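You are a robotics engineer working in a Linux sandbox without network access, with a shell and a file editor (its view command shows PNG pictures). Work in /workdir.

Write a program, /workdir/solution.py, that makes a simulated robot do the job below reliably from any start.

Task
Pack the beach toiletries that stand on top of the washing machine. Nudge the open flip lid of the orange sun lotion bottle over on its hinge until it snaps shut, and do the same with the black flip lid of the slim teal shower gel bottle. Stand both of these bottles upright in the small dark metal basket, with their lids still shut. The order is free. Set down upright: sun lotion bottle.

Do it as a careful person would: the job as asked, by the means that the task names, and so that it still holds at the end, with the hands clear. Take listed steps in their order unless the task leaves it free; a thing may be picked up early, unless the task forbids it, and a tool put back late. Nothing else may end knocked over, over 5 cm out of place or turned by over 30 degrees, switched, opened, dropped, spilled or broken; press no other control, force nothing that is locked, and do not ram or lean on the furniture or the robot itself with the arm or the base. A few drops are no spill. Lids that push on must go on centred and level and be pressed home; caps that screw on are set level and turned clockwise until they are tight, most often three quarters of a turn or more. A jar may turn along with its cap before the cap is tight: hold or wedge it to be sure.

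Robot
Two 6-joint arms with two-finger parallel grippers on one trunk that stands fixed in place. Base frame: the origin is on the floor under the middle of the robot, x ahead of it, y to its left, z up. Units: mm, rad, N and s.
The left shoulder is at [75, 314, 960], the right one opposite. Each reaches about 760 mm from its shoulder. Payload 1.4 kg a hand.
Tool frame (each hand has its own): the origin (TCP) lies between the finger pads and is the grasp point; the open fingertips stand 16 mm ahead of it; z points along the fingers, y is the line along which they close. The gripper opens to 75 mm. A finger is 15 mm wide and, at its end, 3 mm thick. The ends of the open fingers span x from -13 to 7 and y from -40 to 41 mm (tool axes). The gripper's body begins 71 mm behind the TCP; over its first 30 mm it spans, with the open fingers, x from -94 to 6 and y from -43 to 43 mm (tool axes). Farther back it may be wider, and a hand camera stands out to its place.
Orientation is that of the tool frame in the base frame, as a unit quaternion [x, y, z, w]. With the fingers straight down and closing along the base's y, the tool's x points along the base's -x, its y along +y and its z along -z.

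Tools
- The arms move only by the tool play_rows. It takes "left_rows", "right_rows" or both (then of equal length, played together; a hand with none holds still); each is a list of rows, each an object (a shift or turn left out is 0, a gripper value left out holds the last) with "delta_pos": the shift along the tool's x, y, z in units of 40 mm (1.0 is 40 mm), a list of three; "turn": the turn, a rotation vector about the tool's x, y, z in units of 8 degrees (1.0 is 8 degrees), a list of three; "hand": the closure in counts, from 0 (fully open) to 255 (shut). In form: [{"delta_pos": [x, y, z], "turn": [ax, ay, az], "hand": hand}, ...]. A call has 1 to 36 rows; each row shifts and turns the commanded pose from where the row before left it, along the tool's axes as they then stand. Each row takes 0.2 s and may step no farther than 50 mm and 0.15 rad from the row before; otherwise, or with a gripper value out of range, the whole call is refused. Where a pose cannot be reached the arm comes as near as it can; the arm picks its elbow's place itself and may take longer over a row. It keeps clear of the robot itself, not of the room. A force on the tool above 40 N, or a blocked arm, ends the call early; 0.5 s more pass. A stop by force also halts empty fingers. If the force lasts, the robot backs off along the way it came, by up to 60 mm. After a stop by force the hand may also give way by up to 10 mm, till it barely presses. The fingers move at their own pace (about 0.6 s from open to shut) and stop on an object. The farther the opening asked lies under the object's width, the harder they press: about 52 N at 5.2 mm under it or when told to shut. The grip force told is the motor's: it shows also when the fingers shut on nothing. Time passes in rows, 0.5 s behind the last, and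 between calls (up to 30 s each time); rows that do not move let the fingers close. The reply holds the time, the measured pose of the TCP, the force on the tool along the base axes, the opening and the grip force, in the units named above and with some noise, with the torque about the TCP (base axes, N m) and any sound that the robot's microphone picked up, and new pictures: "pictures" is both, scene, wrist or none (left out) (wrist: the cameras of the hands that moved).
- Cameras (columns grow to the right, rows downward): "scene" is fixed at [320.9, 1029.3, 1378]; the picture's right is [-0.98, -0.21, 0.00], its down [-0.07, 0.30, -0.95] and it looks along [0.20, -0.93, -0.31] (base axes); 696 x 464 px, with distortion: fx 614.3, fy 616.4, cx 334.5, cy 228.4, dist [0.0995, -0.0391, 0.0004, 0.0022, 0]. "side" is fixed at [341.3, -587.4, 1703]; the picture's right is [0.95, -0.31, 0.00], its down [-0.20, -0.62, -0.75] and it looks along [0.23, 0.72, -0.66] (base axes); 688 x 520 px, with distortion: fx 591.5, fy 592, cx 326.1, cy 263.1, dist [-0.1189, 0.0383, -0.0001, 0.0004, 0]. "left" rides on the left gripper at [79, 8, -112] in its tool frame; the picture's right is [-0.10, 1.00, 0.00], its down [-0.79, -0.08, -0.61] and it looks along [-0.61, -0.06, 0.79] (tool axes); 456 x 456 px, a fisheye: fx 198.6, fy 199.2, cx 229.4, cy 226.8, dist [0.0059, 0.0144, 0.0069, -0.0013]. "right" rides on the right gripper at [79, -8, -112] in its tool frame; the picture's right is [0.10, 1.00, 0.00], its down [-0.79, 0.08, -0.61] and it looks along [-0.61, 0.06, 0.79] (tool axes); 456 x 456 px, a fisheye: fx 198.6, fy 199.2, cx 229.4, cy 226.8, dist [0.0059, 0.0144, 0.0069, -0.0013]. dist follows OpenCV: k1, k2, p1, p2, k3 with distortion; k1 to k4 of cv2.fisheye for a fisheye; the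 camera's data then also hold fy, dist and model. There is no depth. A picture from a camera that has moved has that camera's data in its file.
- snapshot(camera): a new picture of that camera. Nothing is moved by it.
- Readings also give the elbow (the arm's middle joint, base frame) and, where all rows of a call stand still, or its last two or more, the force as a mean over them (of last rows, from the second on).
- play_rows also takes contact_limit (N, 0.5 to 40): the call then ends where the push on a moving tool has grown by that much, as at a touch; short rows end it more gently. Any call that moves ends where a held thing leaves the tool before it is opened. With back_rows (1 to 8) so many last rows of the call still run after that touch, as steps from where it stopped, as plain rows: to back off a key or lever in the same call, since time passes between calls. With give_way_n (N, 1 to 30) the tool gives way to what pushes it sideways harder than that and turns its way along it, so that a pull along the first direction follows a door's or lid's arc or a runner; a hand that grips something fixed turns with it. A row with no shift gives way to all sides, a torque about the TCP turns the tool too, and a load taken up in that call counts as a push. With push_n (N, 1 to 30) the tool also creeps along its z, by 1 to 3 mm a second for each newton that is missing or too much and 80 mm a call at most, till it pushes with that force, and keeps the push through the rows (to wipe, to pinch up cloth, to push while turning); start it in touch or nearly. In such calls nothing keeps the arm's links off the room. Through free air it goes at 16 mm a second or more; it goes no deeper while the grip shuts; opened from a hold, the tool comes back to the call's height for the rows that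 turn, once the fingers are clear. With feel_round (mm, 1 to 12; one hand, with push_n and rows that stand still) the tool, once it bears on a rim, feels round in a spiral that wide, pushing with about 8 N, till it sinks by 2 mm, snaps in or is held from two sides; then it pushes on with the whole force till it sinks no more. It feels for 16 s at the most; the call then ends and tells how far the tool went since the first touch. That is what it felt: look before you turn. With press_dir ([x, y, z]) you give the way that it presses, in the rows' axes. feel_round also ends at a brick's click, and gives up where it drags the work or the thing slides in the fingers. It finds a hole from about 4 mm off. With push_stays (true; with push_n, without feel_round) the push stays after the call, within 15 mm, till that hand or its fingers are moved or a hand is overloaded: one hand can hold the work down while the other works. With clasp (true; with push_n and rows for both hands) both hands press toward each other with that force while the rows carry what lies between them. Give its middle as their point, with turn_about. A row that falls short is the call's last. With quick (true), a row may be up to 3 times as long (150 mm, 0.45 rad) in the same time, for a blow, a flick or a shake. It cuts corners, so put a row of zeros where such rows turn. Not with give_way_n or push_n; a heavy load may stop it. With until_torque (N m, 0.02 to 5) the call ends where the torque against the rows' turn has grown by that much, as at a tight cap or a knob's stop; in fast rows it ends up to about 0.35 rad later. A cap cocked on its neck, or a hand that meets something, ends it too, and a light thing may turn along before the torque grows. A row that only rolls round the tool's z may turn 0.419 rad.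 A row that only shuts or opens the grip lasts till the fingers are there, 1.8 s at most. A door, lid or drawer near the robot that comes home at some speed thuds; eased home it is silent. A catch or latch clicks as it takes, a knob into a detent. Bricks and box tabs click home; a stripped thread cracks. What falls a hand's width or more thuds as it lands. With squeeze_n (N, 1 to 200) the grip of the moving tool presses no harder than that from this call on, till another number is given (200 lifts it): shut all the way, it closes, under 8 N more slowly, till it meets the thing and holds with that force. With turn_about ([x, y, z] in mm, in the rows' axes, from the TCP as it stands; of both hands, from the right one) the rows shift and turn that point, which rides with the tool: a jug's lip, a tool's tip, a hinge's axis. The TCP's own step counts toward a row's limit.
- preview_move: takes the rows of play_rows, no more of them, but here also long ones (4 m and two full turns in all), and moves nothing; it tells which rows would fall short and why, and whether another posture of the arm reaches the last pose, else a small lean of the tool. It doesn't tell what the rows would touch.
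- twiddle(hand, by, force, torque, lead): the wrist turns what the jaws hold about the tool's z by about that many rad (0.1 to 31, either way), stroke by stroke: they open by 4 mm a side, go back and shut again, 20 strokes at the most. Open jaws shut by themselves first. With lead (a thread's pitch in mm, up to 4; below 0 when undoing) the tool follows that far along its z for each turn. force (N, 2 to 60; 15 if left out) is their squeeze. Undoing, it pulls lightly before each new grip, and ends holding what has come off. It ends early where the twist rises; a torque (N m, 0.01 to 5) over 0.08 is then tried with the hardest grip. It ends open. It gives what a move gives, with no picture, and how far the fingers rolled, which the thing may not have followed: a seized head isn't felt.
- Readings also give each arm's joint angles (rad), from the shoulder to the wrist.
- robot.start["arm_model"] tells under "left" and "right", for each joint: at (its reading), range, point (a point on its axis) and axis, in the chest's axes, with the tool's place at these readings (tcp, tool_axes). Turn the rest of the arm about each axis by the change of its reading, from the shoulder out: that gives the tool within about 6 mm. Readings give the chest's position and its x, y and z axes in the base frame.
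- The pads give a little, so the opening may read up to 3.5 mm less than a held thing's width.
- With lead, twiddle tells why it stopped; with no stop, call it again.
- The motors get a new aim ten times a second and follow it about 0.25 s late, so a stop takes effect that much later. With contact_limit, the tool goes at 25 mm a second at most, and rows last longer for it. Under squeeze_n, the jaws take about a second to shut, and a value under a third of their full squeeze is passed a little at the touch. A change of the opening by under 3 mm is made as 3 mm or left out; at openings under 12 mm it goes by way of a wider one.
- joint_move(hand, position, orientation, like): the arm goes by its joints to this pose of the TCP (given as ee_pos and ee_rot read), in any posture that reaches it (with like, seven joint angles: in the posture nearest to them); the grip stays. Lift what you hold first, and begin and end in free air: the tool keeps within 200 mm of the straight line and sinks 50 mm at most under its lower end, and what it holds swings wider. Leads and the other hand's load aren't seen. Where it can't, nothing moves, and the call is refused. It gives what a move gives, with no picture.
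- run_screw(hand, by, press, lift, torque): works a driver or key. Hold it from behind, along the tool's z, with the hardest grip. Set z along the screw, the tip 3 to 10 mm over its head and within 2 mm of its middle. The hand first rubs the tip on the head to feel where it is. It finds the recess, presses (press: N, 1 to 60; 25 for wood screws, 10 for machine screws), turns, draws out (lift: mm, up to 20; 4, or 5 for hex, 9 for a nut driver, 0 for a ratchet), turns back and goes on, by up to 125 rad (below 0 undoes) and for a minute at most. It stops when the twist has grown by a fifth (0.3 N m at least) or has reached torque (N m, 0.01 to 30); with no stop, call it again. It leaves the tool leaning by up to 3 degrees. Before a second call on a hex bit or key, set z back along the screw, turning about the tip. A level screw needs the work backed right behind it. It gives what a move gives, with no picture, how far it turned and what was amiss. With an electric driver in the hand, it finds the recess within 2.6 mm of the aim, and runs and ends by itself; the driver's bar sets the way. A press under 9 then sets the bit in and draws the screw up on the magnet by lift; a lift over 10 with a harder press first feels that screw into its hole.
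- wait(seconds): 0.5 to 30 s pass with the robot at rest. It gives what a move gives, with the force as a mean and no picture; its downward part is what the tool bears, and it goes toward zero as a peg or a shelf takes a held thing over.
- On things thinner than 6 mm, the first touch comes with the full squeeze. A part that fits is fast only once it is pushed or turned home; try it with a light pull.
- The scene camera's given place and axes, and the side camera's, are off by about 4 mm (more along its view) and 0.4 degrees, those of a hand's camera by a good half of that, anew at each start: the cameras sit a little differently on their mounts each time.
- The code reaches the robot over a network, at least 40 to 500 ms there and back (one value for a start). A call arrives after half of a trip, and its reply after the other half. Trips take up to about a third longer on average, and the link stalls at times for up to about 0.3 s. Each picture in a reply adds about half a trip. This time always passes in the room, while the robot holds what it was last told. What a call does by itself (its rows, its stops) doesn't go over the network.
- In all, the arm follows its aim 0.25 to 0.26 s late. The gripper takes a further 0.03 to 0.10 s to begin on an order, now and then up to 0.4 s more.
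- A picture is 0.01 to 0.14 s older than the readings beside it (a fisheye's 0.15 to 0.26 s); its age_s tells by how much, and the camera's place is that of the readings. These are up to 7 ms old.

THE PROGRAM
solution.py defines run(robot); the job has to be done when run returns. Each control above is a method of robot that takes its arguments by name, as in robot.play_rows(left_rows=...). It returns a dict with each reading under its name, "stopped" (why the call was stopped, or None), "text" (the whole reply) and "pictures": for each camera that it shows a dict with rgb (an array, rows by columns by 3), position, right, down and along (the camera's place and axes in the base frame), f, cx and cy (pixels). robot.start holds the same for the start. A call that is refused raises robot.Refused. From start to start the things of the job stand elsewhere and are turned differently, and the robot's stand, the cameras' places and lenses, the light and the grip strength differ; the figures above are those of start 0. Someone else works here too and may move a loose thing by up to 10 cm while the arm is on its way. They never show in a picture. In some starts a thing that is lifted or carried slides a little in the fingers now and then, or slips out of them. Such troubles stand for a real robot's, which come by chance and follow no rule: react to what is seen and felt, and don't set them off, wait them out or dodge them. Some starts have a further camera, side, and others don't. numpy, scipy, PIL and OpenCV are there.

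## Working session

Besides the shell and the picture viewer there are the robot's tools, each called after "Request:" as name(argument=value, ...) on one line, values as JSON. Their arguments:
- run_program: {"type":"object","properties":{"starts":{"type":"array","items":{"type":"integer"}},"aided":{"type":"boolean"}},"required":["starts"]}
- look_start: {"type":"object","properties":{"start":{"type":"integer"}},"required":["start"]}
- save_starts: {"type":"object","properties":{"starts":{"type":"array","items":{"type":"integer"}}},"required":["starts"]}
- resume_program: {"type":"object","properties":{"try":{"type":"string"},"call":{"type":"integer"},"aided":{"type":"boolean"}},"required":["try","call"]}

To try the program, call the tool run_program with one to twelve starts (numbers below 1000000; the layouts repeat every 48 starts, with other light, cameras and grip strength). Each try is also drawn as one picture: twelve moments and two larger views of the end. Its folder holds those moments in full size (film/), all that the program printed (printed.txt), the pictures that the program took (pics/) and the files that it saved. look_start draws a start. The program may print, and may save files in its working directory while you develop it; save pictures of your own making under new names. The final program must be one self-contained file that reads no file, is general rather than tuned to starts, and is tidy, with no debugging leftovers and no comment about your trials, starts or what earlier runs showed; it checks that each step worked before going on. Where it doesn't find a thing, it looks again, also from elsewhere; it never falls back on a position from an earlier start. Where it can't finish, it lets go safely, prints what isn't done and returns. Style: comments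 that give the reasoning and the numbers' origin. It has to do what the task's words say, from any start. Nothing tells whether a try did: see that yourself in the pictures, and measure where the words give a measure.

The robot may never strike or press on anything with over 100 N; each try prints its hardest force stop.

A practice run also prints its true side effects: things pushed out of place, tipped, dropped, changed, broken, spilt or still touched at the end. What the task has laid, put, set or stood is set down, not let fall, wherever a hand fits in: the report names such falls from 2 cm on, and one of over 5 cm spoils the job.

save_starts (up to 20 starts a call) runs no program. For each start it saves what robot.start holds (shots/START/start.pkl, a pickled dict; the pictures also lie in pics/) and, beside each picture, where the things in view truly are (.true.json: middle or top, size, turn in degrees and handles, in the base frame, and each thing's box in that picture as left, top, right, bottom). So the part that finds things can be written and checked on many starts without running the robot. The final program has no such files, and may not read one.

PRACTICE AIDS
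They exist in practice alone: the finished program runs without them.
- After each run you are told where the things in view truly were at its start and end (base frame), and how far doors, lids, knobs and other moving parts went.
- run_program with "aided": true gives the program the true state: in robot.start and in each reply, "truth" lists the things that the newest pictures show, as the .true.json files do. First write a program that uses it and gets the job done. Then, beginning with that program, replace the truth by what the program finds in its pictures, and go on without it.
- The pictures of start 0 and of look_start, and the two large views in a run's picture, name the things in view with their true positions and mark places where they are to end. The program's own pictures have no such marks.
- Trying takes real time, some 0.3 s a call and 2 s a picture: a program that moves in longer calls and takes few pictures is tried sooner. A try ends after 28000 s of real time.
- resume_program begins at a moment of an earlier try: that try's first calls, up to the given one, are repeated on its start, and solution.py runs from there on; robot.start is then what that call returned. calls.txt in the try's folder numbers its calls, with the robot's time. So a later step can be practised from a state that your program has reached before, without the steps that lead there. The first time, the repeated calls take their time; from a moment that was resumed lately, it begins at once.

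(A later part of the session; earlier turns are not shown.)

Request:
run_program(starts=[36,37,38,39,42,43,44,45,46,47])

```text
start 36: the program ran to its end; ended at 436 s after 375 calls; force stops 0; side effects: none; picture: runs/061_start36/film.png
truly, at the start (base frame, mm): orange sun lotion bottle flip lid middle [655.0, 278.0, 1016.0], turned to 80.0 degrees (shut 0.0, open 150.0); teal shower gel bottle flip lid middle [618.0, -64.0, 1036.0], turned to 80.0 degrees (shut 0.0, open 150.0); sun lotion bottle middle [659.0, 264.0, 926.0], turned 16.0 degrees; top basket top [652.0, 102.0, 854.0], turned -84.0 degrees; shower gel bottle middle [610.0, -52.0, 936.0], turned -147.0 degrees; washing machine start button middle [544.0, -175.0, 760.0], slid to -0.0 (shut 0.0, open 2.0); tumble dryer water tank middle [598.0, -362.0, 768.0], slid to 0.0 (shut 0.0, open 200.0); washing machine soap drawer middle [627.0, 266.0, 770.0], slid to 0.0 (shut 0.0, open 200.0); washing machine program dial middle [536.0, 85.0, 776.0], turned to 0.0 degrees (shut 0.0, open 315.0); tumble dryer program dial middle [516.0, -545.0, 776.0], turned to 0.0 degrees (shut 0.0, open 315.0); washing machine power button middle [544.0, -70.0, 760.0], slid to -0.0 (shut 0.0, open 2.0); wire basket middle [652.0, 102.0, 902.0], turned -84.0 degrees; tumble dryer power button middle [524.0, -700.0, 760.0], slid to -0.0 (shut 0.0, open 2.0); laundry liquid bottle middle [830.0, 250.0, 950.0], turned -90.0 degrees
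truly, at the end (base frame, mm): orange sun lotion bottle flip lid middle [705.0, 130.0, 1010.0], turned to -0.0 degrees (shut 0.0, open 150.0); teal shower gel bottle flip lid middle [598.0, 77.0, 1030.0], turned to -0.0 degrees (shut 0.0, open 150.0); sun lotion bottle middle [705.0, 130.0, 930.0], turned -29.0 degrees; top basket top [652.0, 102.0, 854.0], turned -84.0 degrees; shower gel bottle middle [598.0, 76.0, 940.0], turned -102.0 degrees; washing machine start button middle [544.0, -175.0, 760.0], slid to -0.0 (shut 0.0, open 2.0); wire basket middle [652.0, 102.0, 902.0], turned -84.0 degrees; tumble dryer water tank middle [598.0, -362.0, 768.0], slid to 0.0 (shut 0.0, open 200.0); washing machine program dial middle [536.0, 85.0, 776.0], turned to 0.0 degrees (shut 0.0, open 315.0); washing machine soap drawer middle [627.0, 266.0, 770.0], slid to 0.0 (shut 0.0, open 200.0); washing machine power button middle [544.0, -70.0, 760.0], slid to -0.0 (shut 0.0, open 2.0); laundry liquid bottle cap middle [830.0, 250.0, 1043.0], turned -90.0 degrees
truly, parts that move: orange sun lotion bottle flip lid turns from 0 (shut) to 150 (open) degrees: 80 at the start, -0 to 80 on the way, -0 at the end; teal shower gel bottle flip lid turns from 0 (shut) to 150 (open) degrees: 80 at the start, -0 to 80 on the way, -0 at the end; washing machine start button slides from 0 (shut) to 2 (open) mm: -0 at the start, -0 to -0 on the way, -0 at the end; tumble dryer water tank slides from 0 (shut) to 200 (open) mm: 0 at the start, 0 to 0 on the way, 0 at the end; washing machine soap drawer slides from 0 (shut) to 200 (open) mm: 0 at the start, 0 to 0 on the way, 0 at the end; washing machine program dial turns from 0 (shut) to 315 (open) degrees: 0 at the start, 0 to 0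 on the way, 0 at the end; tumble dryer program dial turns from 0 (shut) to 315 (open) degrees: 0 at the start, 0 to 0 on the way, 0 at the end; washing machine power button slides from 0 (shut) to 2 (open) mm: -0 at the start, -0 to -0 on the way, -0 at the end
Setback: the lid of the sun lotion bottle did not click.
Done: both bottles stand shut in the basket.

start 37: the program ran to its end; ended at 361 s after 302 calls; force stops 0; side effects: none; picture: runs/061_start37/film.png
truly, at the start (base frame, mm): orange sun lotion bottle flip lid middle [560.0, 256.0, 1016.0], turned to 80.0 degrees (shut 0.0, open 150.0); teal shower gel bottle flip lid middle [670.0, -136.0, 1036.0], turned to 80.0 degrees (shut 0.0, open 150.0); sun lotion bottle middle [568.0, 268.0, 926.0], turned 145.0 degrees; top basket top [602.0, 56.0, 854.0], turned 66.0 degrees; shower gel bottle middle [659.0, -127.0, 936.0], turned -129.0 degrees; washing machine start button middle [494.0, -225.0, 760.0], slid to -0.0 (shut 0.0, open 2.0); tumble dryer water tank middle [548.0, -412.0, 768.0], slid to 0.0 (shut 0.0, open 200.0); washing machine soap drawer middle [577.0, 216.0, 770.0], slid to 0.0 (shut 0.0, open 200.0); washing machine power button middle [494.0, -120.0, 760.0], slid to -0.0 (shut 0.0, open 2.0); washing machine program dial middle [486.0, 35.0, 776.0], turned to 0.0 degrees (shut 0.0, open 315.0); wire basket middle [602.0, 56.0, 902.0], turned 66.0 degrees; tumble dryer program dial middle [466.0, -595.0, 776.0], turned to 0.0 degrees (shut 0.0, open 315.0); laundry liquid bottle middle [780.0, 200.0, 950.0], turned -90.0 degrees; laundry liquid bottle cap middle [780.0, 200.0, 1043.0], turned -90.0 degrees; t-shirt middle [767.0, -554.0, 880.0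], its own corners [[713.0, -399.0, 858.0], [829.0, -392.0, 855.0], [685.0, -499.0, 856.0], [851.0, -496.0, 861.0]], 26% lying open
truly, at the end (base frame, mm): orange sun lotion bottle flip lid middle [591.0, 92.0, 1010.0], turned to -0.0 degrees (shut 0.0, open 150.0); teal shower gel bottle flip lid middle [647.0, 11.0, 1030.0], turned to -0.0 degrees (shut 0.0, open 150.0); sun lotion bottle middle [590.0, 92.0, 930.0], turned 154.0 degrees; top basket top [602.0, 56.0, 854.0], turned 66.0 degrees; shower gel bottle middle [648.0, 11.0, 940.0], turned -137.0 degrees; washing machine start button middle [494.0, -225.0, 760.0], slid to -0.0 (shut 0.0, open 2.0); laundry liquid bottle cap middle [780.0, 200.0, 1043.0], turned -90.0 degrees; wire basket middle [602.0, 56.0, 902.0], turned 66.0 degrees; washing machine soap drawer middle [577.0, 216.0, 770.0], slid to 0.0 (shut 0.0, open 200.0); washing machine power button middle [494.0, -120.0, 760.0], slid to -0.0 (shut 0.0, open 2.0); tumble dryer water tank middle [548.0, -412.0, 768.0], slid to 0.0 (shut 0.0, open 200.0); washing machine program dial middle [486.0, 35.0, 776.0], turned to 0.0 degrees (shut 0.0, open 315.0); laundry liquid bottle middle [780.0, 200.0, 950.0], turned -90.0 degrees; fabric conditioner bottle cap middle [780.0, 60.0, 1043.0], turned -90.0 degrees
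truly, parts that move: orange sun lotion bottle flip lid turns from 0 (shut) to 150 (open) degrees: 80 at the start, -0 to 80 on the way, -0 at the end; teal shower gel bottle flip lid turns from 0 (shut) to 150 (open) degrees: 80 at the start, -0 to 80.4 on the way, -0 at the end; washing machine start button slides from 0 (shut) to 2 (open) mm: -0 at the start, -0 to -0 on the way, -0 at the end; tumble dryer water tank slides from 0 (shut) to 200 (open) mm: 0 at the start, 0 to 0 on the way, 0 at the end; washing machine soap drawer slides from 0 (shut) to 200 (open) mm: 0 at the start, 0 to 0 on the way, 0 at the end; washing machine power button slides from 0 (shut) to 2 (open) mm: -0 at the start, -0 to -0 on the way, -0 at the end; washing machine program dial turns from 0 (shut) to 315 (open) degrees: 0 at the start, 0 to 0 on the way, 0 at the end; tumble dryer program dial turns from 0 (shut) to 315 (open) degrees: 0 at the start, 0 to 0 on the way, 0 at the end
Done: both bottles stand shut in the basket.

start 38: the program ran to its end; ended at 362 s after 323 calls; force stops 0; side effects: none; picture: runs/061_start38/film.png
truly, at the start (base frame, mm): orange sun lotion bottle flip lid middle [682.0, 242.0, 1016.0], turned to 80.0 degrees (shut 0.0, open 150.0); teal shower gel bottle flip lid middle [677.0, -142.0, 1036.0], turned to 80.0 degrees (shut 0.0, open 150.0); sun lotion bottle middle [696.0, 237.0, 926.0], turned 71.0 degrees; top basket top [597.0, 49.0, 854.0], turned -105.0 degrees; shower gel bottle middle [672.0, -128.0, 936.0], turned -159.0 degrees; washing machine start button middle [494.0, -225.0, 760.0], slid to -0.0 (shut 0.0, open 2.0); tumble dryer water tank middle [548.0, -412.0, 768.0], slid to 0.0 (shut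 0.0, open 200.0); washing machine soap drawer middle [577.0, 216.0, 770.0], slid to 0.0 (shut 0.0, open 200.0); washing machine power button middle [494.0, -120.0, 760.0], slid to -0.0 (shut 0.0, open 2.0); washing machine program dial middle [486.0, 35.0, 776.0], turned to 0.0 degrees (shut 0.0, open 315.0); wire basket middle [597.0, 49.0, 902.0], turned -105.0 degrees; tumble dryer program dial middle [466.0, -595.0, 776.0], turned to 0.0 degrees (shut 0.0, open 315.0); laundry liquid bottle middle [780.0, 200.0, 950.0], turned -90.0 degrees; laundry liquid bottle cap middle [780.0, 200.0, 1043.0], turned -90.0 degrees; t-shirt middle [767.0, -554.0, 880.0], its own corners [[713.0, -399.0, 858.0], [829.0, -392.0, 855.0], [685.0, -499.0, 856.0], [851.0, -496.0, 861.0]], 26% lying open
truly, at the end (base frame, mm): orange sun lotion bottle flip lid middle [556.0, 88.0, 1010.0], turned to -0.0 degrees (shut 0.0, open 150.0); teal shower gel bottle flip lid middle [639.0, 32.0, 1030.0], turned to -0.0 degrees (shut 0.0, open 150.0); sun lotion bottle middle [556.0, 88.0, 930.0], turned 87.0 degrees; top basket top [597.0, 49.0, 854.0], turned -105.0 degrees; shower gel bottle middle [639.0, 32.0, 940.0], turned -148.0 degrees; washing machine start button middle [494.0, -225.0, 760.0], slid to -0.0 (shut 0.0, open 2.0); laundry liquid bottle cap middle [780.0, 200.0, 1043.0], turned -90.0 degrees; wire basket middle [597.0, 49.0, 902.0], turned -105.0 degrees; washing machine power button middle [494.0, -120.0, 760.0], slid to -0.0 (shut 0.0, open 2.0); washing machine soap drawer middle [577.0, 216.0, 770.0], slid to 0.0 (shut 0.0, open 200.0); tumble dryer water tank middle [548.0, -412.0, 768.0], slid to 0.0 (shut 0.0, open 200.0); washing machine program dial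 middle [486.0, 35.0, 776.0], turned to 0.0 degrees (shut 0.0, open 315.0); laundry liquid bottle middle [780.0, 200.0, 950.0], turned -90.0 degrees; fabric conditioner bottle cap middle [780.0, 60.0, 1043.0], turned -90.0 degrees
truly, parts that move: orange sun lotion bottle flip lid turns from 0 (shut) to 150 (open) degrees: 80 at the start, -0 to 80 on the way, -0 at the end; teal shower gel bottle flip lid turns from 0 (shut) to 150 (open) degrees: 80 at the start, -0 to 80 on the way, -0 at the end; washing machine start button slides from 0 (shut) to 2 (open) mm: -0 at the start, -0 to -0 on the way, -0 at the end; tumble dryer water tank slides from 0 (shut) to 200 (open) mm: 0 at the start, 0 to 0 on the way, 0 at the end; washing machine soap drawer slides from 0 (shut) to 200 (open) mm: 0 at the start, 0 to 0 on the way, 0 at the end; washing machine power button slides from 0 (shut) to 2 (open) mm: -0 at the start, -0 to -0 on the way, -0 at the end; washing machine program dial turns from 0 (shut) to 315 (open) degrees: 0 at the start, 0 to 0 on the way, 0 at the end; tumble dryer program dial turns from 0 (shut) to 315 (open) degrees: 0 at the start, 0 to 0 on the way, 0 at the end
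Done: both bottles stand shut in the basket.

start 39: the program ran to its end; ended at 392 s after 308 calls; force stops 0; side effects: none; picture: runs/061_start39/film.png
truly, at the start (base frame, mm): orange sun lotion bottle flip lid middle [603.0, 262.0, 1016.0], turned to 80.0 degrees (shut 0.0, open 150.0); teal shower gel bottle flip lid middle [686.0, -247.0, 1036.0], turned to 80.0 degrees (shut 0.0, open 150.0); sun lotion bottle middle [606.0, 276.0, 926.0], turned 167.0 degrees; top basket top [599.0, 78.0, 854.0], turned 37.0 degrees; shower gel bottle middle [688.0, -233.0, 936.0], turned 173.0 degrees; washing machine start button middle [494.0, -225.0, 760.0], slid to -0.0 (shut 0.0, open 2.0); tumble dryer water tank middle [548.0, -412.0, 768.0], slid to 0.0 (shut 0.0, open 200.0); washing machine soap drawer middle [577.0, 216.0, 770.0], slid to 0.0 (shut 0.0, open 200.0); washing machine power button middle [494.0, -120.0, 760.0], slid to -0.0 (shut 0.0, open 2.0); washing machine program dial middle [486.0, 35.0, 776.0], turned to 0.0 degrees (shut 0.0, open 315.0); wire basket middle [599.0, 78.0, 902.0], turned 37.0 degrees; tumble dryer program dial middle [466.0, -595.0, 776.0], turned to 0.0 degrees (shut 0.0, open 315.0); laundry liquid bottle middle [780.0, 200.0, 950.0], turned -90.0 degrees; laundry liquid bottle cap middle [780.0, 200.0, 1043.0], turned -90.0 degrees; t-shirt middle [767.0, -554.0, 880.0], its own corners [[713.0, -399.0, 858.0], [829.0, -392.0, 855.0], [685.0, -499.0, 856.0], [851.0, -496.0, 861.0]], 26% lying open
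truly, at the end (base frame, mm): orange sun lotion bottle flip lid middle [597.0, 117.0, 1010.0], turned to -0.0 degrees (shut 0.0, open 150.0); teal shower gel bottle flip lid middle [624.0, 27.0, 1030.0], turned to -0.0 degrees (shut 0.0, open 150.0); sun lotion bottle middle [597.0, 117.0, 930.0], turned 155.0 degrees; top basket top [599.0, 78.0, 854.0], turned 37.0 degrees; shower gel bottle middle [624.0, 26.0, 940.0], turned -146.0 degrees; wire basket middle [599.0, 78.0, 902.0], turned 37.0 degrees; washing machine start button middle [494.0, -225.0, 760.0], slid to -0.0 (shut 0.0, open 2.0); laundry liquid bottle cap middle [780.0, 200.0, 1043.0], turned -90.0 degrees; washing machine soap drawer middle [577.0, 216.0, 770.0], slid to 0.0 (shut 0.0, open 200.0); washing machine power button middle [494.0, -120.0, 760.0], slid to -0.0 (shut 0.0, open 2.0); tumble dryer water tank middle [548.0, -412.0, 768.0], slid to 0.0 (shut 0.0, open 200.0); washing machine program dial middle [486.0, 35.0, 776.0], turned to 0.0 degrees (shut 0.0, open 315.0); laundry liquid bottle middle [780.0, 200.0, 950.0], turned -90.0 degrees; fabric conditioner bottle cap middle [780.0, 60.0, 1043.0], turned -90.0 degrees
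truly, parts that move: orange sun lotion bottle flip lid turns from 0 (shut) to 150 (open) degrees: 80 at the start, -0 to 80 on the way, -0 at the end; teal shower gel bottle flip lid turns from 0 (shut) to 150 (open) degrees: 80 at the start, -0 to 80.5 on the way, -0 at the end; washing machine start button slides from 0 (shut) to 2 (open) mm: -0 at the start, -0 to -0 on the way, -0 at the end; tumble dryer water tank slides from 0 (shut) to 200 (open) mm: 0 at the start, 0 to 0 on the way, 0 at the end; washing machine soap drawer slides from 0 (shut) to 200 (open) mm: 0 at the start, 0 to 0 on the way, 0 at the end; washing machine power button slides from 0 (shut) to 2 (open) mm: -0 at the start, -0 to -0 on the way, -0 at the end; washing machine program dial turns from 0 (shut) to 315 (open) degrees: 0 at the start, 0 to 0 on the way, 0 at the end; tumble dryer program dial turns from 0 (shut) to 315 (open) degrees: 0 at the start, 0 to 0 on the way, 0 at the end
Done: both bottles stand shut in the basket.

start 42: the program ran to its end; ended at 406 s after 385 calls; force stops 0; side effects: none; picture: runs/061_start42/film.png
truly, at the start (base frame, mm): orange sun lotion bottle flip lid middle [534.0, 256.0, 1016.0], turned to 80.0 degrees (shut 0.0, open 150.0); teal shower gel bottle flip lid middle [683.0, -188.0, 1036.0], turned to 80.0 degrees (shut 0.0, open 150.0); sun lotion bottle middle [529.0, 242.0, 926.0], turned -19.0 degrees; top basket top [582.0, 21.0, 854.0], turned 18.0 degrees; shower gel bottle middle [673.0, -198.0, 936.0], turned -44.0 degrees; washing machine start button middle [494.0, -275.0, 760.0], slid to -0.0 (shut 0.0, open 2.0); washing machine power button middle [494.0, -170.0, 760.0], slid to -0.0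 (shut 0.0, open 2.0); washing machine soap drawer middle [577.0, 166.0, 770.0], slid to 0.0 (shut 0.0, open 200.0); tumble dryer water tank middle [548.0, -462.0, 768.0], slid to 0.0 (shut 0.0, open 200.0); washing machine program dial middle [486.0, -15.0, 776.0], turned to 0.0 degrees (shut 0.0, open 315.0); wire basket middle [582.0, 21.0, 902.0], turned 18.0 degrees; tumble dryer program dial middle [466.0, -645.0, 776.0], turned to 0.0 degrees (shut 0.0, open 315.0); laundry liquid bottle middle [780.0, 150.0, 950.0], turned -90.0 degrees; laundry liquid bottle cap middle [780.0, 150.0, 1043.0], turned -90.0 degrees
truly, at the end (base frame, mm): orange sun lotion bottle flip lid middle [556.0, 49.0, 1010.0], turned to -0.0 degrees (shut 0.0, open 150.0); teal shower gel bottle flip lid middle [607.0, -34.0, 1030.0], turned to -0.0 degrees (shut 0.0, open 150.0); sun lotion bottle middle [557.0, 49.0, 930.0], turned -28.0 degrees; top basket top [582.0, 21.0, 854.0], turned 18.0 degrees; shower gel bottle middle [607.0, -34.0, 940.0], turned -2.0 degrees; washing machine start button middle [494.0, -275.0, 760.0], slid to -0.0 (shut 0.0, open 2.0); wire basket middle [582.0, 21.0, 902.0], turned 18.0 degrees; laundry liquid bottle cap middle [780.0, 150.0, 1043.0], turned -90.0 degrees; washing machine power button middle [494.0, -170.0, 760.0], slid to -0.0 (shut 0.0, open 2.0); washing machine soap drawer middle [577.0, 166.0, 770.0], slid to 0.0 (shut 0.0, open 200.0); laundry liquid bottle middle [780.0, 150.0, 950.0], turned -90.0 degrees; washing machine program dial middle [486.0, -15.0, 776.0], turned to 0.0 degrees (shut 0.0, open 315.0)
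truly, parts that move: orange sun lotion bottle flip lid turns from 0 (shut) to 150 (open) degrees: 80 at the start, -0 to 80 on the way, -0 at the end; teal shower gel bottle flip lid turns from 0 (shut) to 150 (open) degrees: 80 at the start, -0 to 80.1 on the way, -0 at the end; washing machine start button slides from 0 (shut) to 2 (open) mm: -0 at the start, -0 to -0 on the way, -0 at the end; washing machine power button slides from 0 (shut) to 2 (open) mm: -0 at the start, -0 to -0 on the way, -0 at the end; washing machine soap drawer slides from 0 (shut) to 200 (open) mm: 0 at the start, 0 to 0 on the way, 0 at the end; tumble dryer water tank slides from 0 (shut) to 200 (open) mm: 0 at the start, 0 to 0 on the way, 0 at the end; washing machine program dial turns from 0 (shut) to 315 (open) degrees: 0 at the start, 0 to 0 on the way, 0 at the end; tumble dryer program dial turns from 0 (shut) to 315 (open) degrees: 0 at the start, 0 to 0 on the way, 0 at the end
Setback: the shower gel bottle has slid in the fingers.
Done: both bottles stand shut in the basket.

start 43: the program ran to its end; ended at 467 s after 350 calls; force stops 0; side effects: none; picture: runs/061_start43/film.png
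truly, at the start (base frame, mm): orange sun lotion bottle flip lid middle [661.0, 274.0, 1016.0], turned to 80.0 degrees (shut 0.0, open 150.0); teal shower gel bottle flip lid middle [655.0, -193.0, 1036.0], turned to 80.0 degrees (shut 0.0, open 150.0); sun lotion bottle middle [659.0, 260.0, 926.0], turned -8.0 degrees; top basket top [590.0, 2.0, 854.0], turned -116.0 degrees; shower gel bottle middle [646.0, -204.0, 936.0], turned -40.0 degrees; washing machine start button middle [494.0, -225.0, 760.0], slid to -0.0 (shut 0.0, open 2.0); tumble dryer water tank middle [548.0, -412.0, 768.0], slid to 0.0 (shut 0.0, open 200.0); washing machine soap drawer middle [577.0, 216.0, 770.0], slid to 0.0 (shut 0.0, open 200.0); washing machine power button middle [494.0, -120.0, 760.0], slid to -0.0 (shut 0.0, open 2.0); washing machine program dial middle [486.0, 35.0, 776.0], turned to 0.0 degrees (shut 0.0, open 315.0); tumble dryer program dial middle [466.0, -595.0, 776.0], turned to 0.0 degrees (shut 0.0, open 315.0); wire basket middle [590.0, 2.0, 902.0], turned -116.0 degrees; laundry liquid bottle middle [780.0, 200.0, 950.0], turned -90.0 degrees; laundry liquid bottle cap middle [780.0, 200.0, 1043.0], turned -90.0 degrees; t-shirt middle [767.0, -554.0, 880.0], its own corners [[713.0, -399.0, 858.0], [829.0, -392.0, 855.0], [685.0, -499.0, 856.0], [851.0, -496.0, 861.0]], 26% lying open
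truly, at the end (base frame, mm): orange sun lotion bottle flip lid middle [635.0, 22.0, 1010.0], turned to -0.0 degrees (shut 0.0, open 150.0); teal shower gel bottle flip lid middle [609.0, -31.0, 1030.0], turned to -0.0 degrees (shut 0.0, open 150.0); sun lotion bottle middle [635.0, 22.0, 930.0], turned -32.0 degrees; top basket top [590.0, 2.0, 854.0], turned -116.0 degrees; shower gel bottle middle [609.0, -31.0, 940.0], turned 48.0 degrees; washing machine start button middle [494.0, -225.0, 760.0], slid to -0.0 (shut 0.0, open 2.0); laundry liquid bottle cap middle [780.0, 200.0, 1043.0], turned -90.0 degrees; washing machine soap drawer middle [577.0, 216.0, 770.0], slid to 0.0 (shut 0.0, open 200.0); washing machine power button middle [494.0, -120.0, 760.0], slid to -0.0 (shut 0.0, open 2.0); wire basket middle [590.0, 2.0, 902.0], turned -116.0 degrees; tumble dryer water tank middle [548.0, -412.0, 768.0], slid to 0.0 (shut 0.0, open 200.0); washing machine program dial middle [486.0, 35.0, 776.0], turned to 0.0 degrees (shut 0.0, open 315.0); laundry liquid bottle middle [780.0, 200.0, 950.0], turned -90.0 degrees; fabric conditioner bottle cap middle [780.0, 60.0, 1043.0], turned -90.0 degrees
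truly, parts that move: orange sun lotion bottle flip lid turns from 0 (shut) to 150 (open) degrees: 80 at the start, -0 to 80 on the way, -0 at the end; teal shower gel bottle flip lid turns from 0 (shut) to 150 (open) degrees: 80 at the start, -0 to 80 on the way, -0 at the end; washing machine start button slides from 0 (shut) to 2 (open) mm: -0 at the start, -0 to -0 on the way, -0 at the end; tumble dryer water tank slides from 0 (shut) to 200 (open) mm: 0 at the start, 0 to 0 on the way, 0 at the end; washing machine soap drawer slides from 0 (shut) to 200 (open) mm: 0 at the start, 0 to 0 on the way, 0 at the end; washing machine power button slides from 0 (shut) to 2 (open) mm: -0 at the start, -0 to -0 on the way, -0 at the end; washing machine program dial turns from 0 (shut) to 315 (open) degrees: 0 at the start, 0 to 0 on the way, 0 at the end; tumble dryer program dial turns from 0 (shut) to 315 (open) degrees: 0 at the start, 0 to 0 on the way, 0 at the end
Done: both bottles stand shut in the basket.

start 44: the program ran to its end; ended at 348 s after 319 calls; force stops 0; side effects: none; picture: runs/061_start44/film.png
truly, at the start (base frame, mm): orange sun lotion bottle flip lid middle [575.0, 231.0, 1016.0], turned to 80.0 degrees (shut 0.0, open 150.0); teal shower gel bottle flip lid middle [683.0, -293.0, 1036.0], turned to 80.0 degrees (shut 0.0, open 150.0); sun lotion bottle middle [578.0, 245.0, 926.0], turned 166.0 degrees; top basket top [594.0, -13.0, 854.0], turned -138.0 degrees; shower gel bottle middle [692.0, -282.0, 936.0], turned 140.0 degrees; washing machine start button middle [494.0, -275.0, 760.0], slid to -0.0 (shut 0.0, open 2.0); washing machine power button middle [494.0, -170.0, 760.0], slid to -0.0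 (shut 0.0, open 2.0); tumble dryer water tank middle [548.0, -462.0, 768.0], slid to 0.0 (shut 0.0, open 200.0); washing machine soap drawer middle [577.0, 166.0, 770.0], slid to 0.0 (shut 0.0, open 200.0); washing machine program dial middle [486.0, -15.0, 776.0], turned to 0.0 degrees (shut 0.0, open 315.0); wire basket middle [594.0, -13.0, 902.0], turned -138.0 degrees; tumble dryer program dial middle [466.0, -645.0, 776.0], turned to 0.0 degrees (shut 0.0, open 315.0); laundry liquid bottle middle [780.0, 150.0, 950.0], turned -90.0 degrees; laundry liquid bottle cap middle [780.0, 150.0, 1043.0], turned -90.0 degrees
truly, at the end (base frame, mm): orange sun lotion bottle flip lid middle [580.0, 50.0, 1010.0], turned to -0.0 degrees (shut 0.0, open 150.0); teal shower gel bottle flip lid middle [633.0, -31.0, 1030.0], turned to -0.0 degrees (shut 0.0, open 150.0); sun lotion bottle middle [580.0, 50.0, 930.0], turned -161.0 degrees; top basket top [594.0, -13.0, 854.0], turned -138.0 degrees; shower gel bottle middle [633.0, -31.0, 940.0], turned -155.0 degrees; washing machine start button middle [494.0, -275.0, 760.0], slid to -0.0 (shut 0.0, open 2.0); washing machine power button middle [494.0, -170.0, 760.0], slid to -0.0 (shut 0.0, open 2.0); laundry liquid bottle cap middle [780.0, 150.0, 1043.0], turned -90.0 degrees; wire basket middle [594.0, -13.0, 902.0], turned -138.0 degrees; washing machine soap drawer middle [577.0, 166.0, 770.0], slid to 0.0 (shut 0.0, open 200.0); washing machine program dial middle [486.0, -15.0, 776.0], turned to 0.0 degrees (shut 0.0, open 315.0); tumble dryer water tank middle [548.0, -462.0, 768.0], slid to 0.0 (shut 0.0, open 200.0)
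truly, parts that move: orange sun lotion bottle flip lid turns from 0 (shut) to 150 (open) degrees: 80 at the start, -0 to 80 on the way, -0 at the end; teal shower gel bottle flip lid turns from 0 (shut) to 150 (open) degrees: 80 at the start, -0 to 80 on the way, -0 at the end; washing machine start button slides from 0 (shut) to 2 (open) mm: -0 at the start, -0 to -0 on the way, -0 at the end; washing machine power button slides from 0 (shut) to 2 (open) mm: -0 at the start, -0 to -0 on the way, -0 at the end; tumble dryer water tank slides from 0 (shut) to 200 (open) mm: 0 at the start, 0 to 0 on the way, 0 at the end; washing machine soap drawer slides from 0 (shut) to 200 (open) mm: 0 at the start, 0 to 0 on the way, 0 at the end; washing machine program dial turns from 0 (shut) to 315 (open) degrees: 0 at the start, 0 to 0 on the way, 0 at the end; tumble dryer program dial turns from 0 (shut) to 315 (open) degrees: 0 at the start, 0 to 0 on the way, 0 at the end
Done: both bottles stand shut in the basket.

start 45: the program ran to its end; ended at 361 s after 326 calls; force stops 0; side effects: none; picture: runs/061_start45/film.png
truly, at the start (base frame, mm): orange sun lotion bottle flip lid middle [650.0, 258.0, 1016.0], turned to 80.0 degrees (shut 0.0, open 150.0); teal shower gel bottle flip lid middle [666.0, -219.0, 1036.0], turned to 80.0 degrees (shut 0.0, open 150.0); sun lotion bottle middle [647.0, 272.0, 926.0], turned -169.0 degrees; top basket top [681.0, 5.0, 854.0], turned -176.0 degrees; shower gel bottle middle [652.0, -216.0, 936.0], turned -104.0 degrees; washing machine start button middle [544.0, -225.0, 760.0], slid to -0.0 (shut 0.0, open 2.0); tumble dryer water tank middle [598.0, -412.0, 768.0], slid to 0.0 (shut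 0.0, open 200.0); washing machine power button middle [544.0, -120.0, 760.0], slid to -0.0 (shut 0.0, open 2.0); washing machine soap drawer middle [627.0, 216.0, 770.0], slid to 0.0 (shut 0.0, open 200.0); washing machine program dial middle [536.0, 35.0, 776.0], turned to 0.0 degrees (shut 0.0, open 315.0); tumble dryer program dial middle [516.0, -595.0, 776.0], turned to 0.0 degrees (shut 0.0, open 315.0); wire basket middle [681.0, 5.0, 902.0], turned -176.0 degrees; laundry liquid bottle middle [830.0, 200.0, 950.0], turned -90.0 degrees
truly, at the end (base frame, mm): orange sun lotion bottle flip lid middle [673.0, 64.0, 1010.0], turned to -0.0 degrees (shut 0.0, open 150.0); teal shower gel bottle flip lid middle [656.0, -35.0, 1030.0], turned to -0.0 degrees (shut 0.0, open 150.0); sun lotion bottle middle [673.0, 63.0, 930.0], turned 166.0 degrees; top basket top [681.0, 5.0, 854.0], turned -176.0 degrees; shower gel bottle middle [656.0, -35.0, 940.0], turned -95.0 degrees; washing machine start button middle [544.0, -225.0, 760.0], slid to -0.0 (shut 0.0, open 2.0); washing machine power button middle [544.0, -120.0, 760.0], slid to -0.0 (shut 0.0, open 2.0); washing machine soap drawer middle [627.0, 216.0, 770.0], slid to 0.0 (shut 0.0, open 200.0); laundry liquid bottle cap middle [830.0, 200.0, 1043.0], turned -90.0 degrees; washing machine program dial middle [536.0, 35.0, 776.0], turned to 0.0 degrees (shut 0.0, open 315.0)
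truly, parts that move: orange sun lotion bottle flip lid turns from 0 (shut) to 150 (open) degrees: 80 at the start, -0 to 80 on the way, -0 at the end; teal shower gel bottle flip lid turns from 0 (shut) to 150 (open) degrees: 80 at the start, -0 to 80.1 on the way, -0 at the end; washing machine start button slides from 0 (shut) to 2 (open) mm: -0 at the start, -0 to -0 on the way, -0 at the end; tumble dryer water tank slides from 0 (shut) to 200 (open) mm: 0 at the start, 0 to 0 on the way, 0 at the end; washing machine power button slides from 0 (shut) to 2 (open) mm: -0 at the start, -0 to -0 on the way, -0 at the end; washing machine soap drawer slides from 0 (shut) to 200 (open) mm: 0 at the start, 0 to 0 on the way, 0 at the end; washing machine program dial turns from 0 (shut) to 315 (open) degrees: 0 at the start, 0 to 0 on the way, 0 at the end; tumble dryer program dial turns from 0 (shut) to 315 (open) degrees: 0 at the start, 0 to 0 on the way, 0 at the end
Done: both bottles stand shut in the basket.

start 46: the program ran to its end; ended at 325 s after 317 calls; force stops 0; side effects: none; picture: runs/061_start46/film.png
truly, at the start (base frame, mm): orange sun lotion bottle flip lid middle [603.0, 256.0, 1016.0], turned to 80.0 degrees (shut 0.0, open 150.0); teal shower gel bottle flip lid middle [606.0, -242.0, 1036.0], turned to 80.0 degrees (shut 0.0, open 150.0); sun lotion bottle middle [589.0, 251.0, 926.0], turned -70.0 degrees; top basket top [598.0, 28.0, 854.0], turned 164.0 degrees; shower gel bottle middle [607.0, -256.0, 936.0], turned 3.0 degrees; washing machine start button middle [494.0, -225.0, 760.0], slid to -0.0 (shut 0.0, open 2.0); tumble dryer water tank middle [548.0, -412.0, 768.0], slid to 0.0 (shut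 0.0, open 200.0); washing machine soap drawer middle [577.0, 216.0, 770.0], slid to 0.0 (shut 0.0, open 200.0); washing machine power button middle [494.0, -120.0, 760.0], slid to -0.0 (shut 0.0, open 2.0); washing machine program dial middle [486.0, 35.0, 776.0], turned to 0.0 degrees (shut 0.0, open 315.0); tumble dryer program dial middle [466.0, -595.0, 776.0], turned to 0.0 degrees (shut 0.0, open 315.0); wire basket middle [598.0, 28.0, 902.0], turned 164.0 degrees; laundry liquid bottle middle [780.0, 200.0, 950.0], turned -90.0 degrees; laundry liquid bottle cap middle [780.0, 200.0, 1043.0], turned -90.0 degrees; t-shirt middle [767.0, -554.0, 880.0], its own corners [[713.0, -399.0, 858.0], [829.0, -392.0, 855.0], [685.0, -499.0, 856.0], [851.0, -496.0, 861.0]], 26% lying open
truly, at the end (base frame, mm): orange sun lotion bottle flip lid middle [600.0, 93.0, 1010.0], turned to -0.0 degrees (shut 0.0, open 150.0); teal shower gel bottle flip lid middle [574.0, 4.0, 1030.0], turned to -0.0 degrees (shut 0.0, open 150.0); sun lotion bottle middle [600.0, 93.0, 930.0], turned -19.0 degrees; top basket top [598.0, 28.0, 854.0], turned 164.0 degrees; shower gel bottle middle [574.0, 4.0, 940.0], turned 31.0 degrees; washing machine start button middle [494.0, -225.0, 760.0], slid to -0.0 (shut 0.0, open 2.0); laundry liquid bottle cap middle [780.0, 200.0, 1043.0], turned -90.0 degrees; washing machine power button middle [494.0, -120.0, 760.0], slid to -0.0 (shut 0.0, open 2.0); washing machine soap drawer middle [577.0, 216.0, 770.0], slid to 0.0 (shut 0.0, open 200.0); wire basket middle [598.0, 28.0, 902.0], turned 164.0 degrees; tumble dryer water tank middle [548.0, -412.0, 768.0], slid to 0.0 (shut 0.0, open 200.0); washing machine program dial middle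 [486.0, 35.0, 776.0], turned to 0.0 degrees (shut 0.0, open 315.0); laundry liquid bottle middle [780.0, 200.0, 950.0], turned -90.0 degrees; fabric conditioner bottle cap middle [780.0, 60.0, 1043.0], turned -90.0 degrees
truly, parts that move: orange sun lotion bottle flip lid turns from 0 (shut) to 150 (open) degrees: 80 at the start, -0 to 80 on the way, -0 at the end; teal shower gel bottle flip lid turns from 0 (shut) to 150 (open) degrees: 80 at the start, -0 to 80.1 on the way, -0 at the end; washing machine start button slides from 0 (shut) to 2 (open) mm: -0 at the start, -0 to -0 on the way, -0 at the end; tumble dryer water tank slides from 0 (shut) to 200 (open) mm: 0 at the start, 0 to 0 on the way, 0 at the end; washing machine soap drawer slides from 0 (shut) to 200 (open) mm: 0 at the start, 0 to 0 on the way, 0 at the end; washing machine power button slides from 0 (shut) to 2 (open) mm: -0 at the start, -0 to -0 on the way, -0 at the end; washing machine program dial turns from 0 (shut) to 315 (open) degrees: 0 at the start, 0 to 0 on the way, 0 at the end; tumble dryer program dial turns from 0 (shut) to 315 (open) degrees: 0 at the start, 0 to 0 on the way, 0 at the end
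Done: both bottles stand shut in the basket.

start 47: the program ran to its end; ended at 560 s after 459 calls; force stops 0; side effects: none; picture: runs/061_start47/film.png
truly, at the start (base frame, mm): orange sun lotion bottle flip lid middle [564.0, 309.0, 1016.0], turned to 80.0 degrees (shut 0.0, open 150.0); teal shower gel bottle flip lid middle [635.0, -151.0, 1036.0], turned to 80.0 degrees (shut 0.0, open 150.0); sun lotion bottle middle [551.0, 302.0, 926.0], turned -62.0 degrees; top basket top [614.0, 48.0, 854.0], turned 3.0 degrees; shower gel bottle middle [638.0, -137.0, 936.0], turned 168.0 degrees; washing machine start button middle [494.0, -225.0, 760.0], slid to -0.0 (shut 0.0, open 2.0); tumble dryer water tank middle [548.0, -412.0, 768.0], slid to 0.0 (shut 0.0, open 200.0); washing machine power button middle [494.0, -120.0, 760.0], slid to -0.0 (shut 0.0, open 2.0); tumble dryer program dial middle [466.0, -595.0, 776.0], turned to 0.0 degrees (shut 0.0, open 315.0); washing machine program dial middle [486.0, 35.0, 776.0], turned to 0.0 degrees (shut 0.0, open 315.0); wire basket middle [614.0, 48.0, 902.0], turned 3.0 degrees; t-shirt middle [767.0, -554.0, 880.0], its own corners [[713.0, -399.0, 858.0], [829.0, -392.0, 855.0], [685.0, -499.0, 856.0], [851.0, -496.0, 861.0]], 26% lying open
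truly, at the end (base frame, mm): orange sun lotion bottle flip lid middle [601.0, 82.0, 1010.0], turned to -0.0 degrees (shut 0.0, open 150.0); teal shower gel bottle flip lid middle [651.0, -3.0, 1030.0], turned to -0.0 degrees (shut 0.0, open 150.0); sun lotion bottle middle [601.0, 82.0, 930.0], turned -26.0 degrees; top basket top [614.0, 48.0, 854.0], turned 3.0 degrees; shower gel bottle middle [651.0, -3.0, 940.0], turned 176.0 degrees; laundry liquid bottle cap middle [780.0, 200.0, 1043.0], turned -90.0 degrees; washing machine start button middle [494.0, -225.0, 760.0], slid to -0.0 (shut 0.0, open 2.0); wire basket middle [614.0, 48.0, 902.0], turned 3.0 degrees; washing machine soap drawer middle [577.0, 216.0, 770.0], slid to 0.0 (shut 0.0, open 200.0); washing machine power button middle [494.0, -120.0, 760.0], slid to -0.0 (shut 0.0, open 2.0); washing machine program dial middle [486.0, 35.0, 776.0], turned to 0.0 degrees (shut 0.0, open 315.0); tumble dryer water tank middle [548.0, -412.0, 768.0], slid to 0.0 (shut 0.0, open 200.0); laundry liquid bottle middle [780.0, 200.0, 950.0], turned -90.0 degrees; fabric conditioner bottle cap middle [780.0, 60.0, 1043.0], turned -90.0 degrees
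truly, parts that move: orange sun lotion bottle flip lid turns from 0 (shut) to 150 (open) degrees: 80 at the start, -0 to 80 on the way, -0 at the end; teal shower gel bottle flip lid turns from 0 (shut) to 150 (open) degrees: 80 at the start, -0 to 80 on the way, -0 at the end; washing machine start button slides from 0 (shut) to 2 (open) mm: -0 at the start, -0 to -0 on the way, -0 at the end; tumble dryer water tank slides from 0 (shut) to 200 (open) mm: 0 at the start, 0 to 0 on the way, 0 at the end; washing machine power button slides from 0 (shut) to 2 (open) mm: -0 at the start, -0 to -0 on the way, -0 at the end; tumble dryer program dial turns from 0 (shut) to 315 (open) degrees: 0 at the start, 0 to 0 on the way, 0 at the end; washing machine program dial turns from 0 (shut) to 315 (open) degrees: 0 at the start, 0 to 0 on the way, 0 at the end; washing machine soap drawer slides from 0 (shut) to 200 (open) mm: 0 at the start, 0 to 0 on the way, 0 at the end
Setback: the shower gel bottle has slid in the fingers.
Setback: the shower gel bottle has slid in the fingers.
Done: both bottles stand shut in the basket.
```

```bash
cd /workdir && cmp solution.py final_061.py && echo same && python3 -m py_compile solution.py && wc -l solution.py && grep -nE "open\(|truth|pickle|imwrite|np\.save|np\.load" solution.py | head; ls runs/061_start47 runs/061_start36; cat runs/061_start47/printed.txt runs/061_start36/printed.txt runs/061_start42/printed.txt
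```

```text
same
1430 solution.py
runs/061_start36:
calls.txt
film
film.png
pics
printed.txt
solution.py

runs/061_start47:
calls.txt
film
film.png
pics
printed.txt
solution.py
Setback: the shower gel bottle has slid in the fingers.
Setback: the shower gel bottle has slid in the fingers.
Done: both bottles stand shut in the basket.
Setback: the lid of the sun lotion bottle did not click.
Done: both bottles stand shut in the basket.
Setback: the shower gel bottle has slid in the fingers.
Done: both bottles stand shut in the basket.
```

View /workdir/runs/061_start47/film.png

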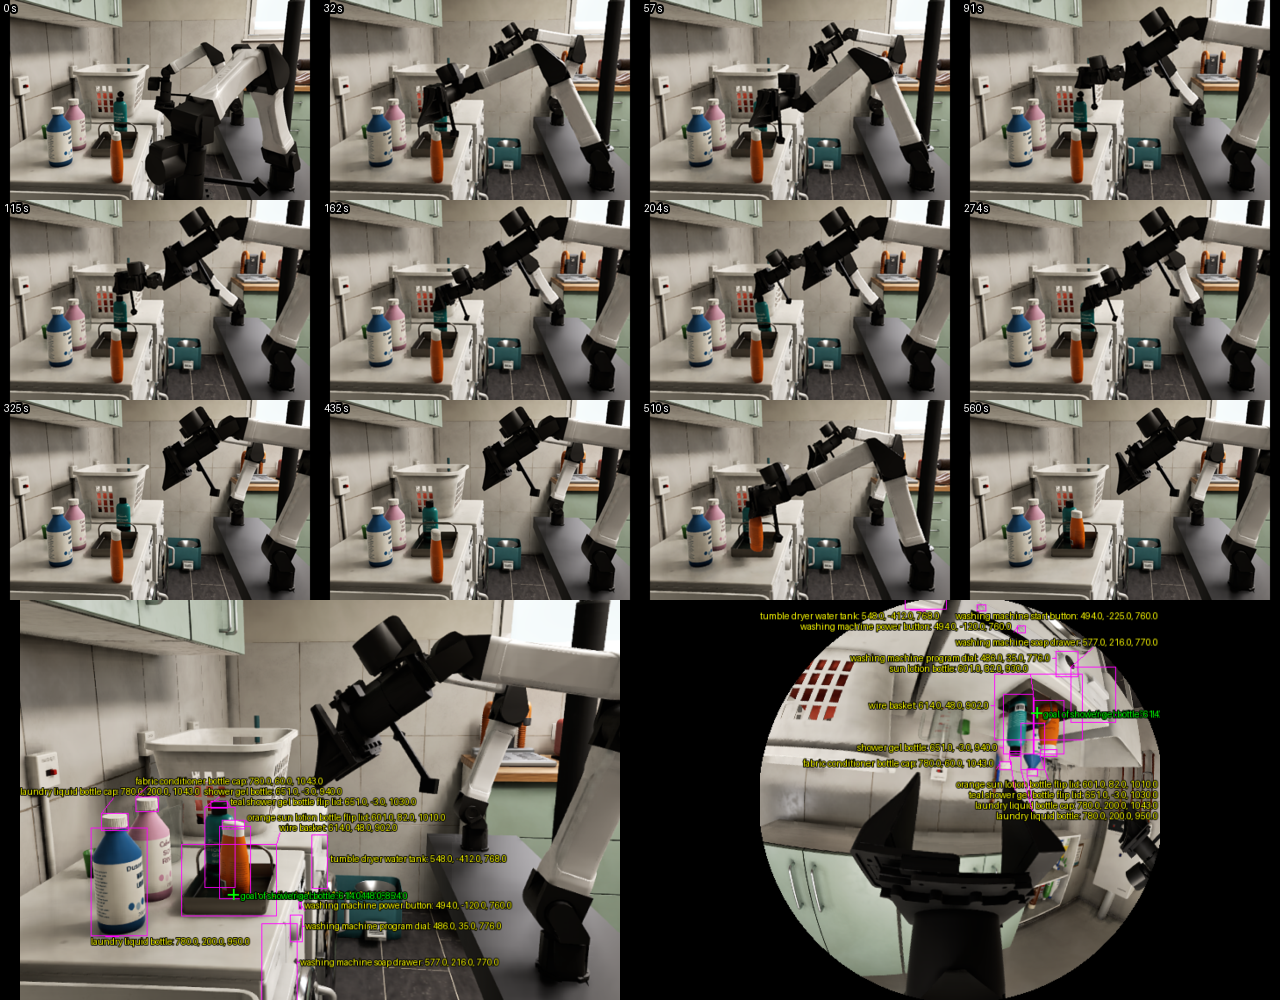

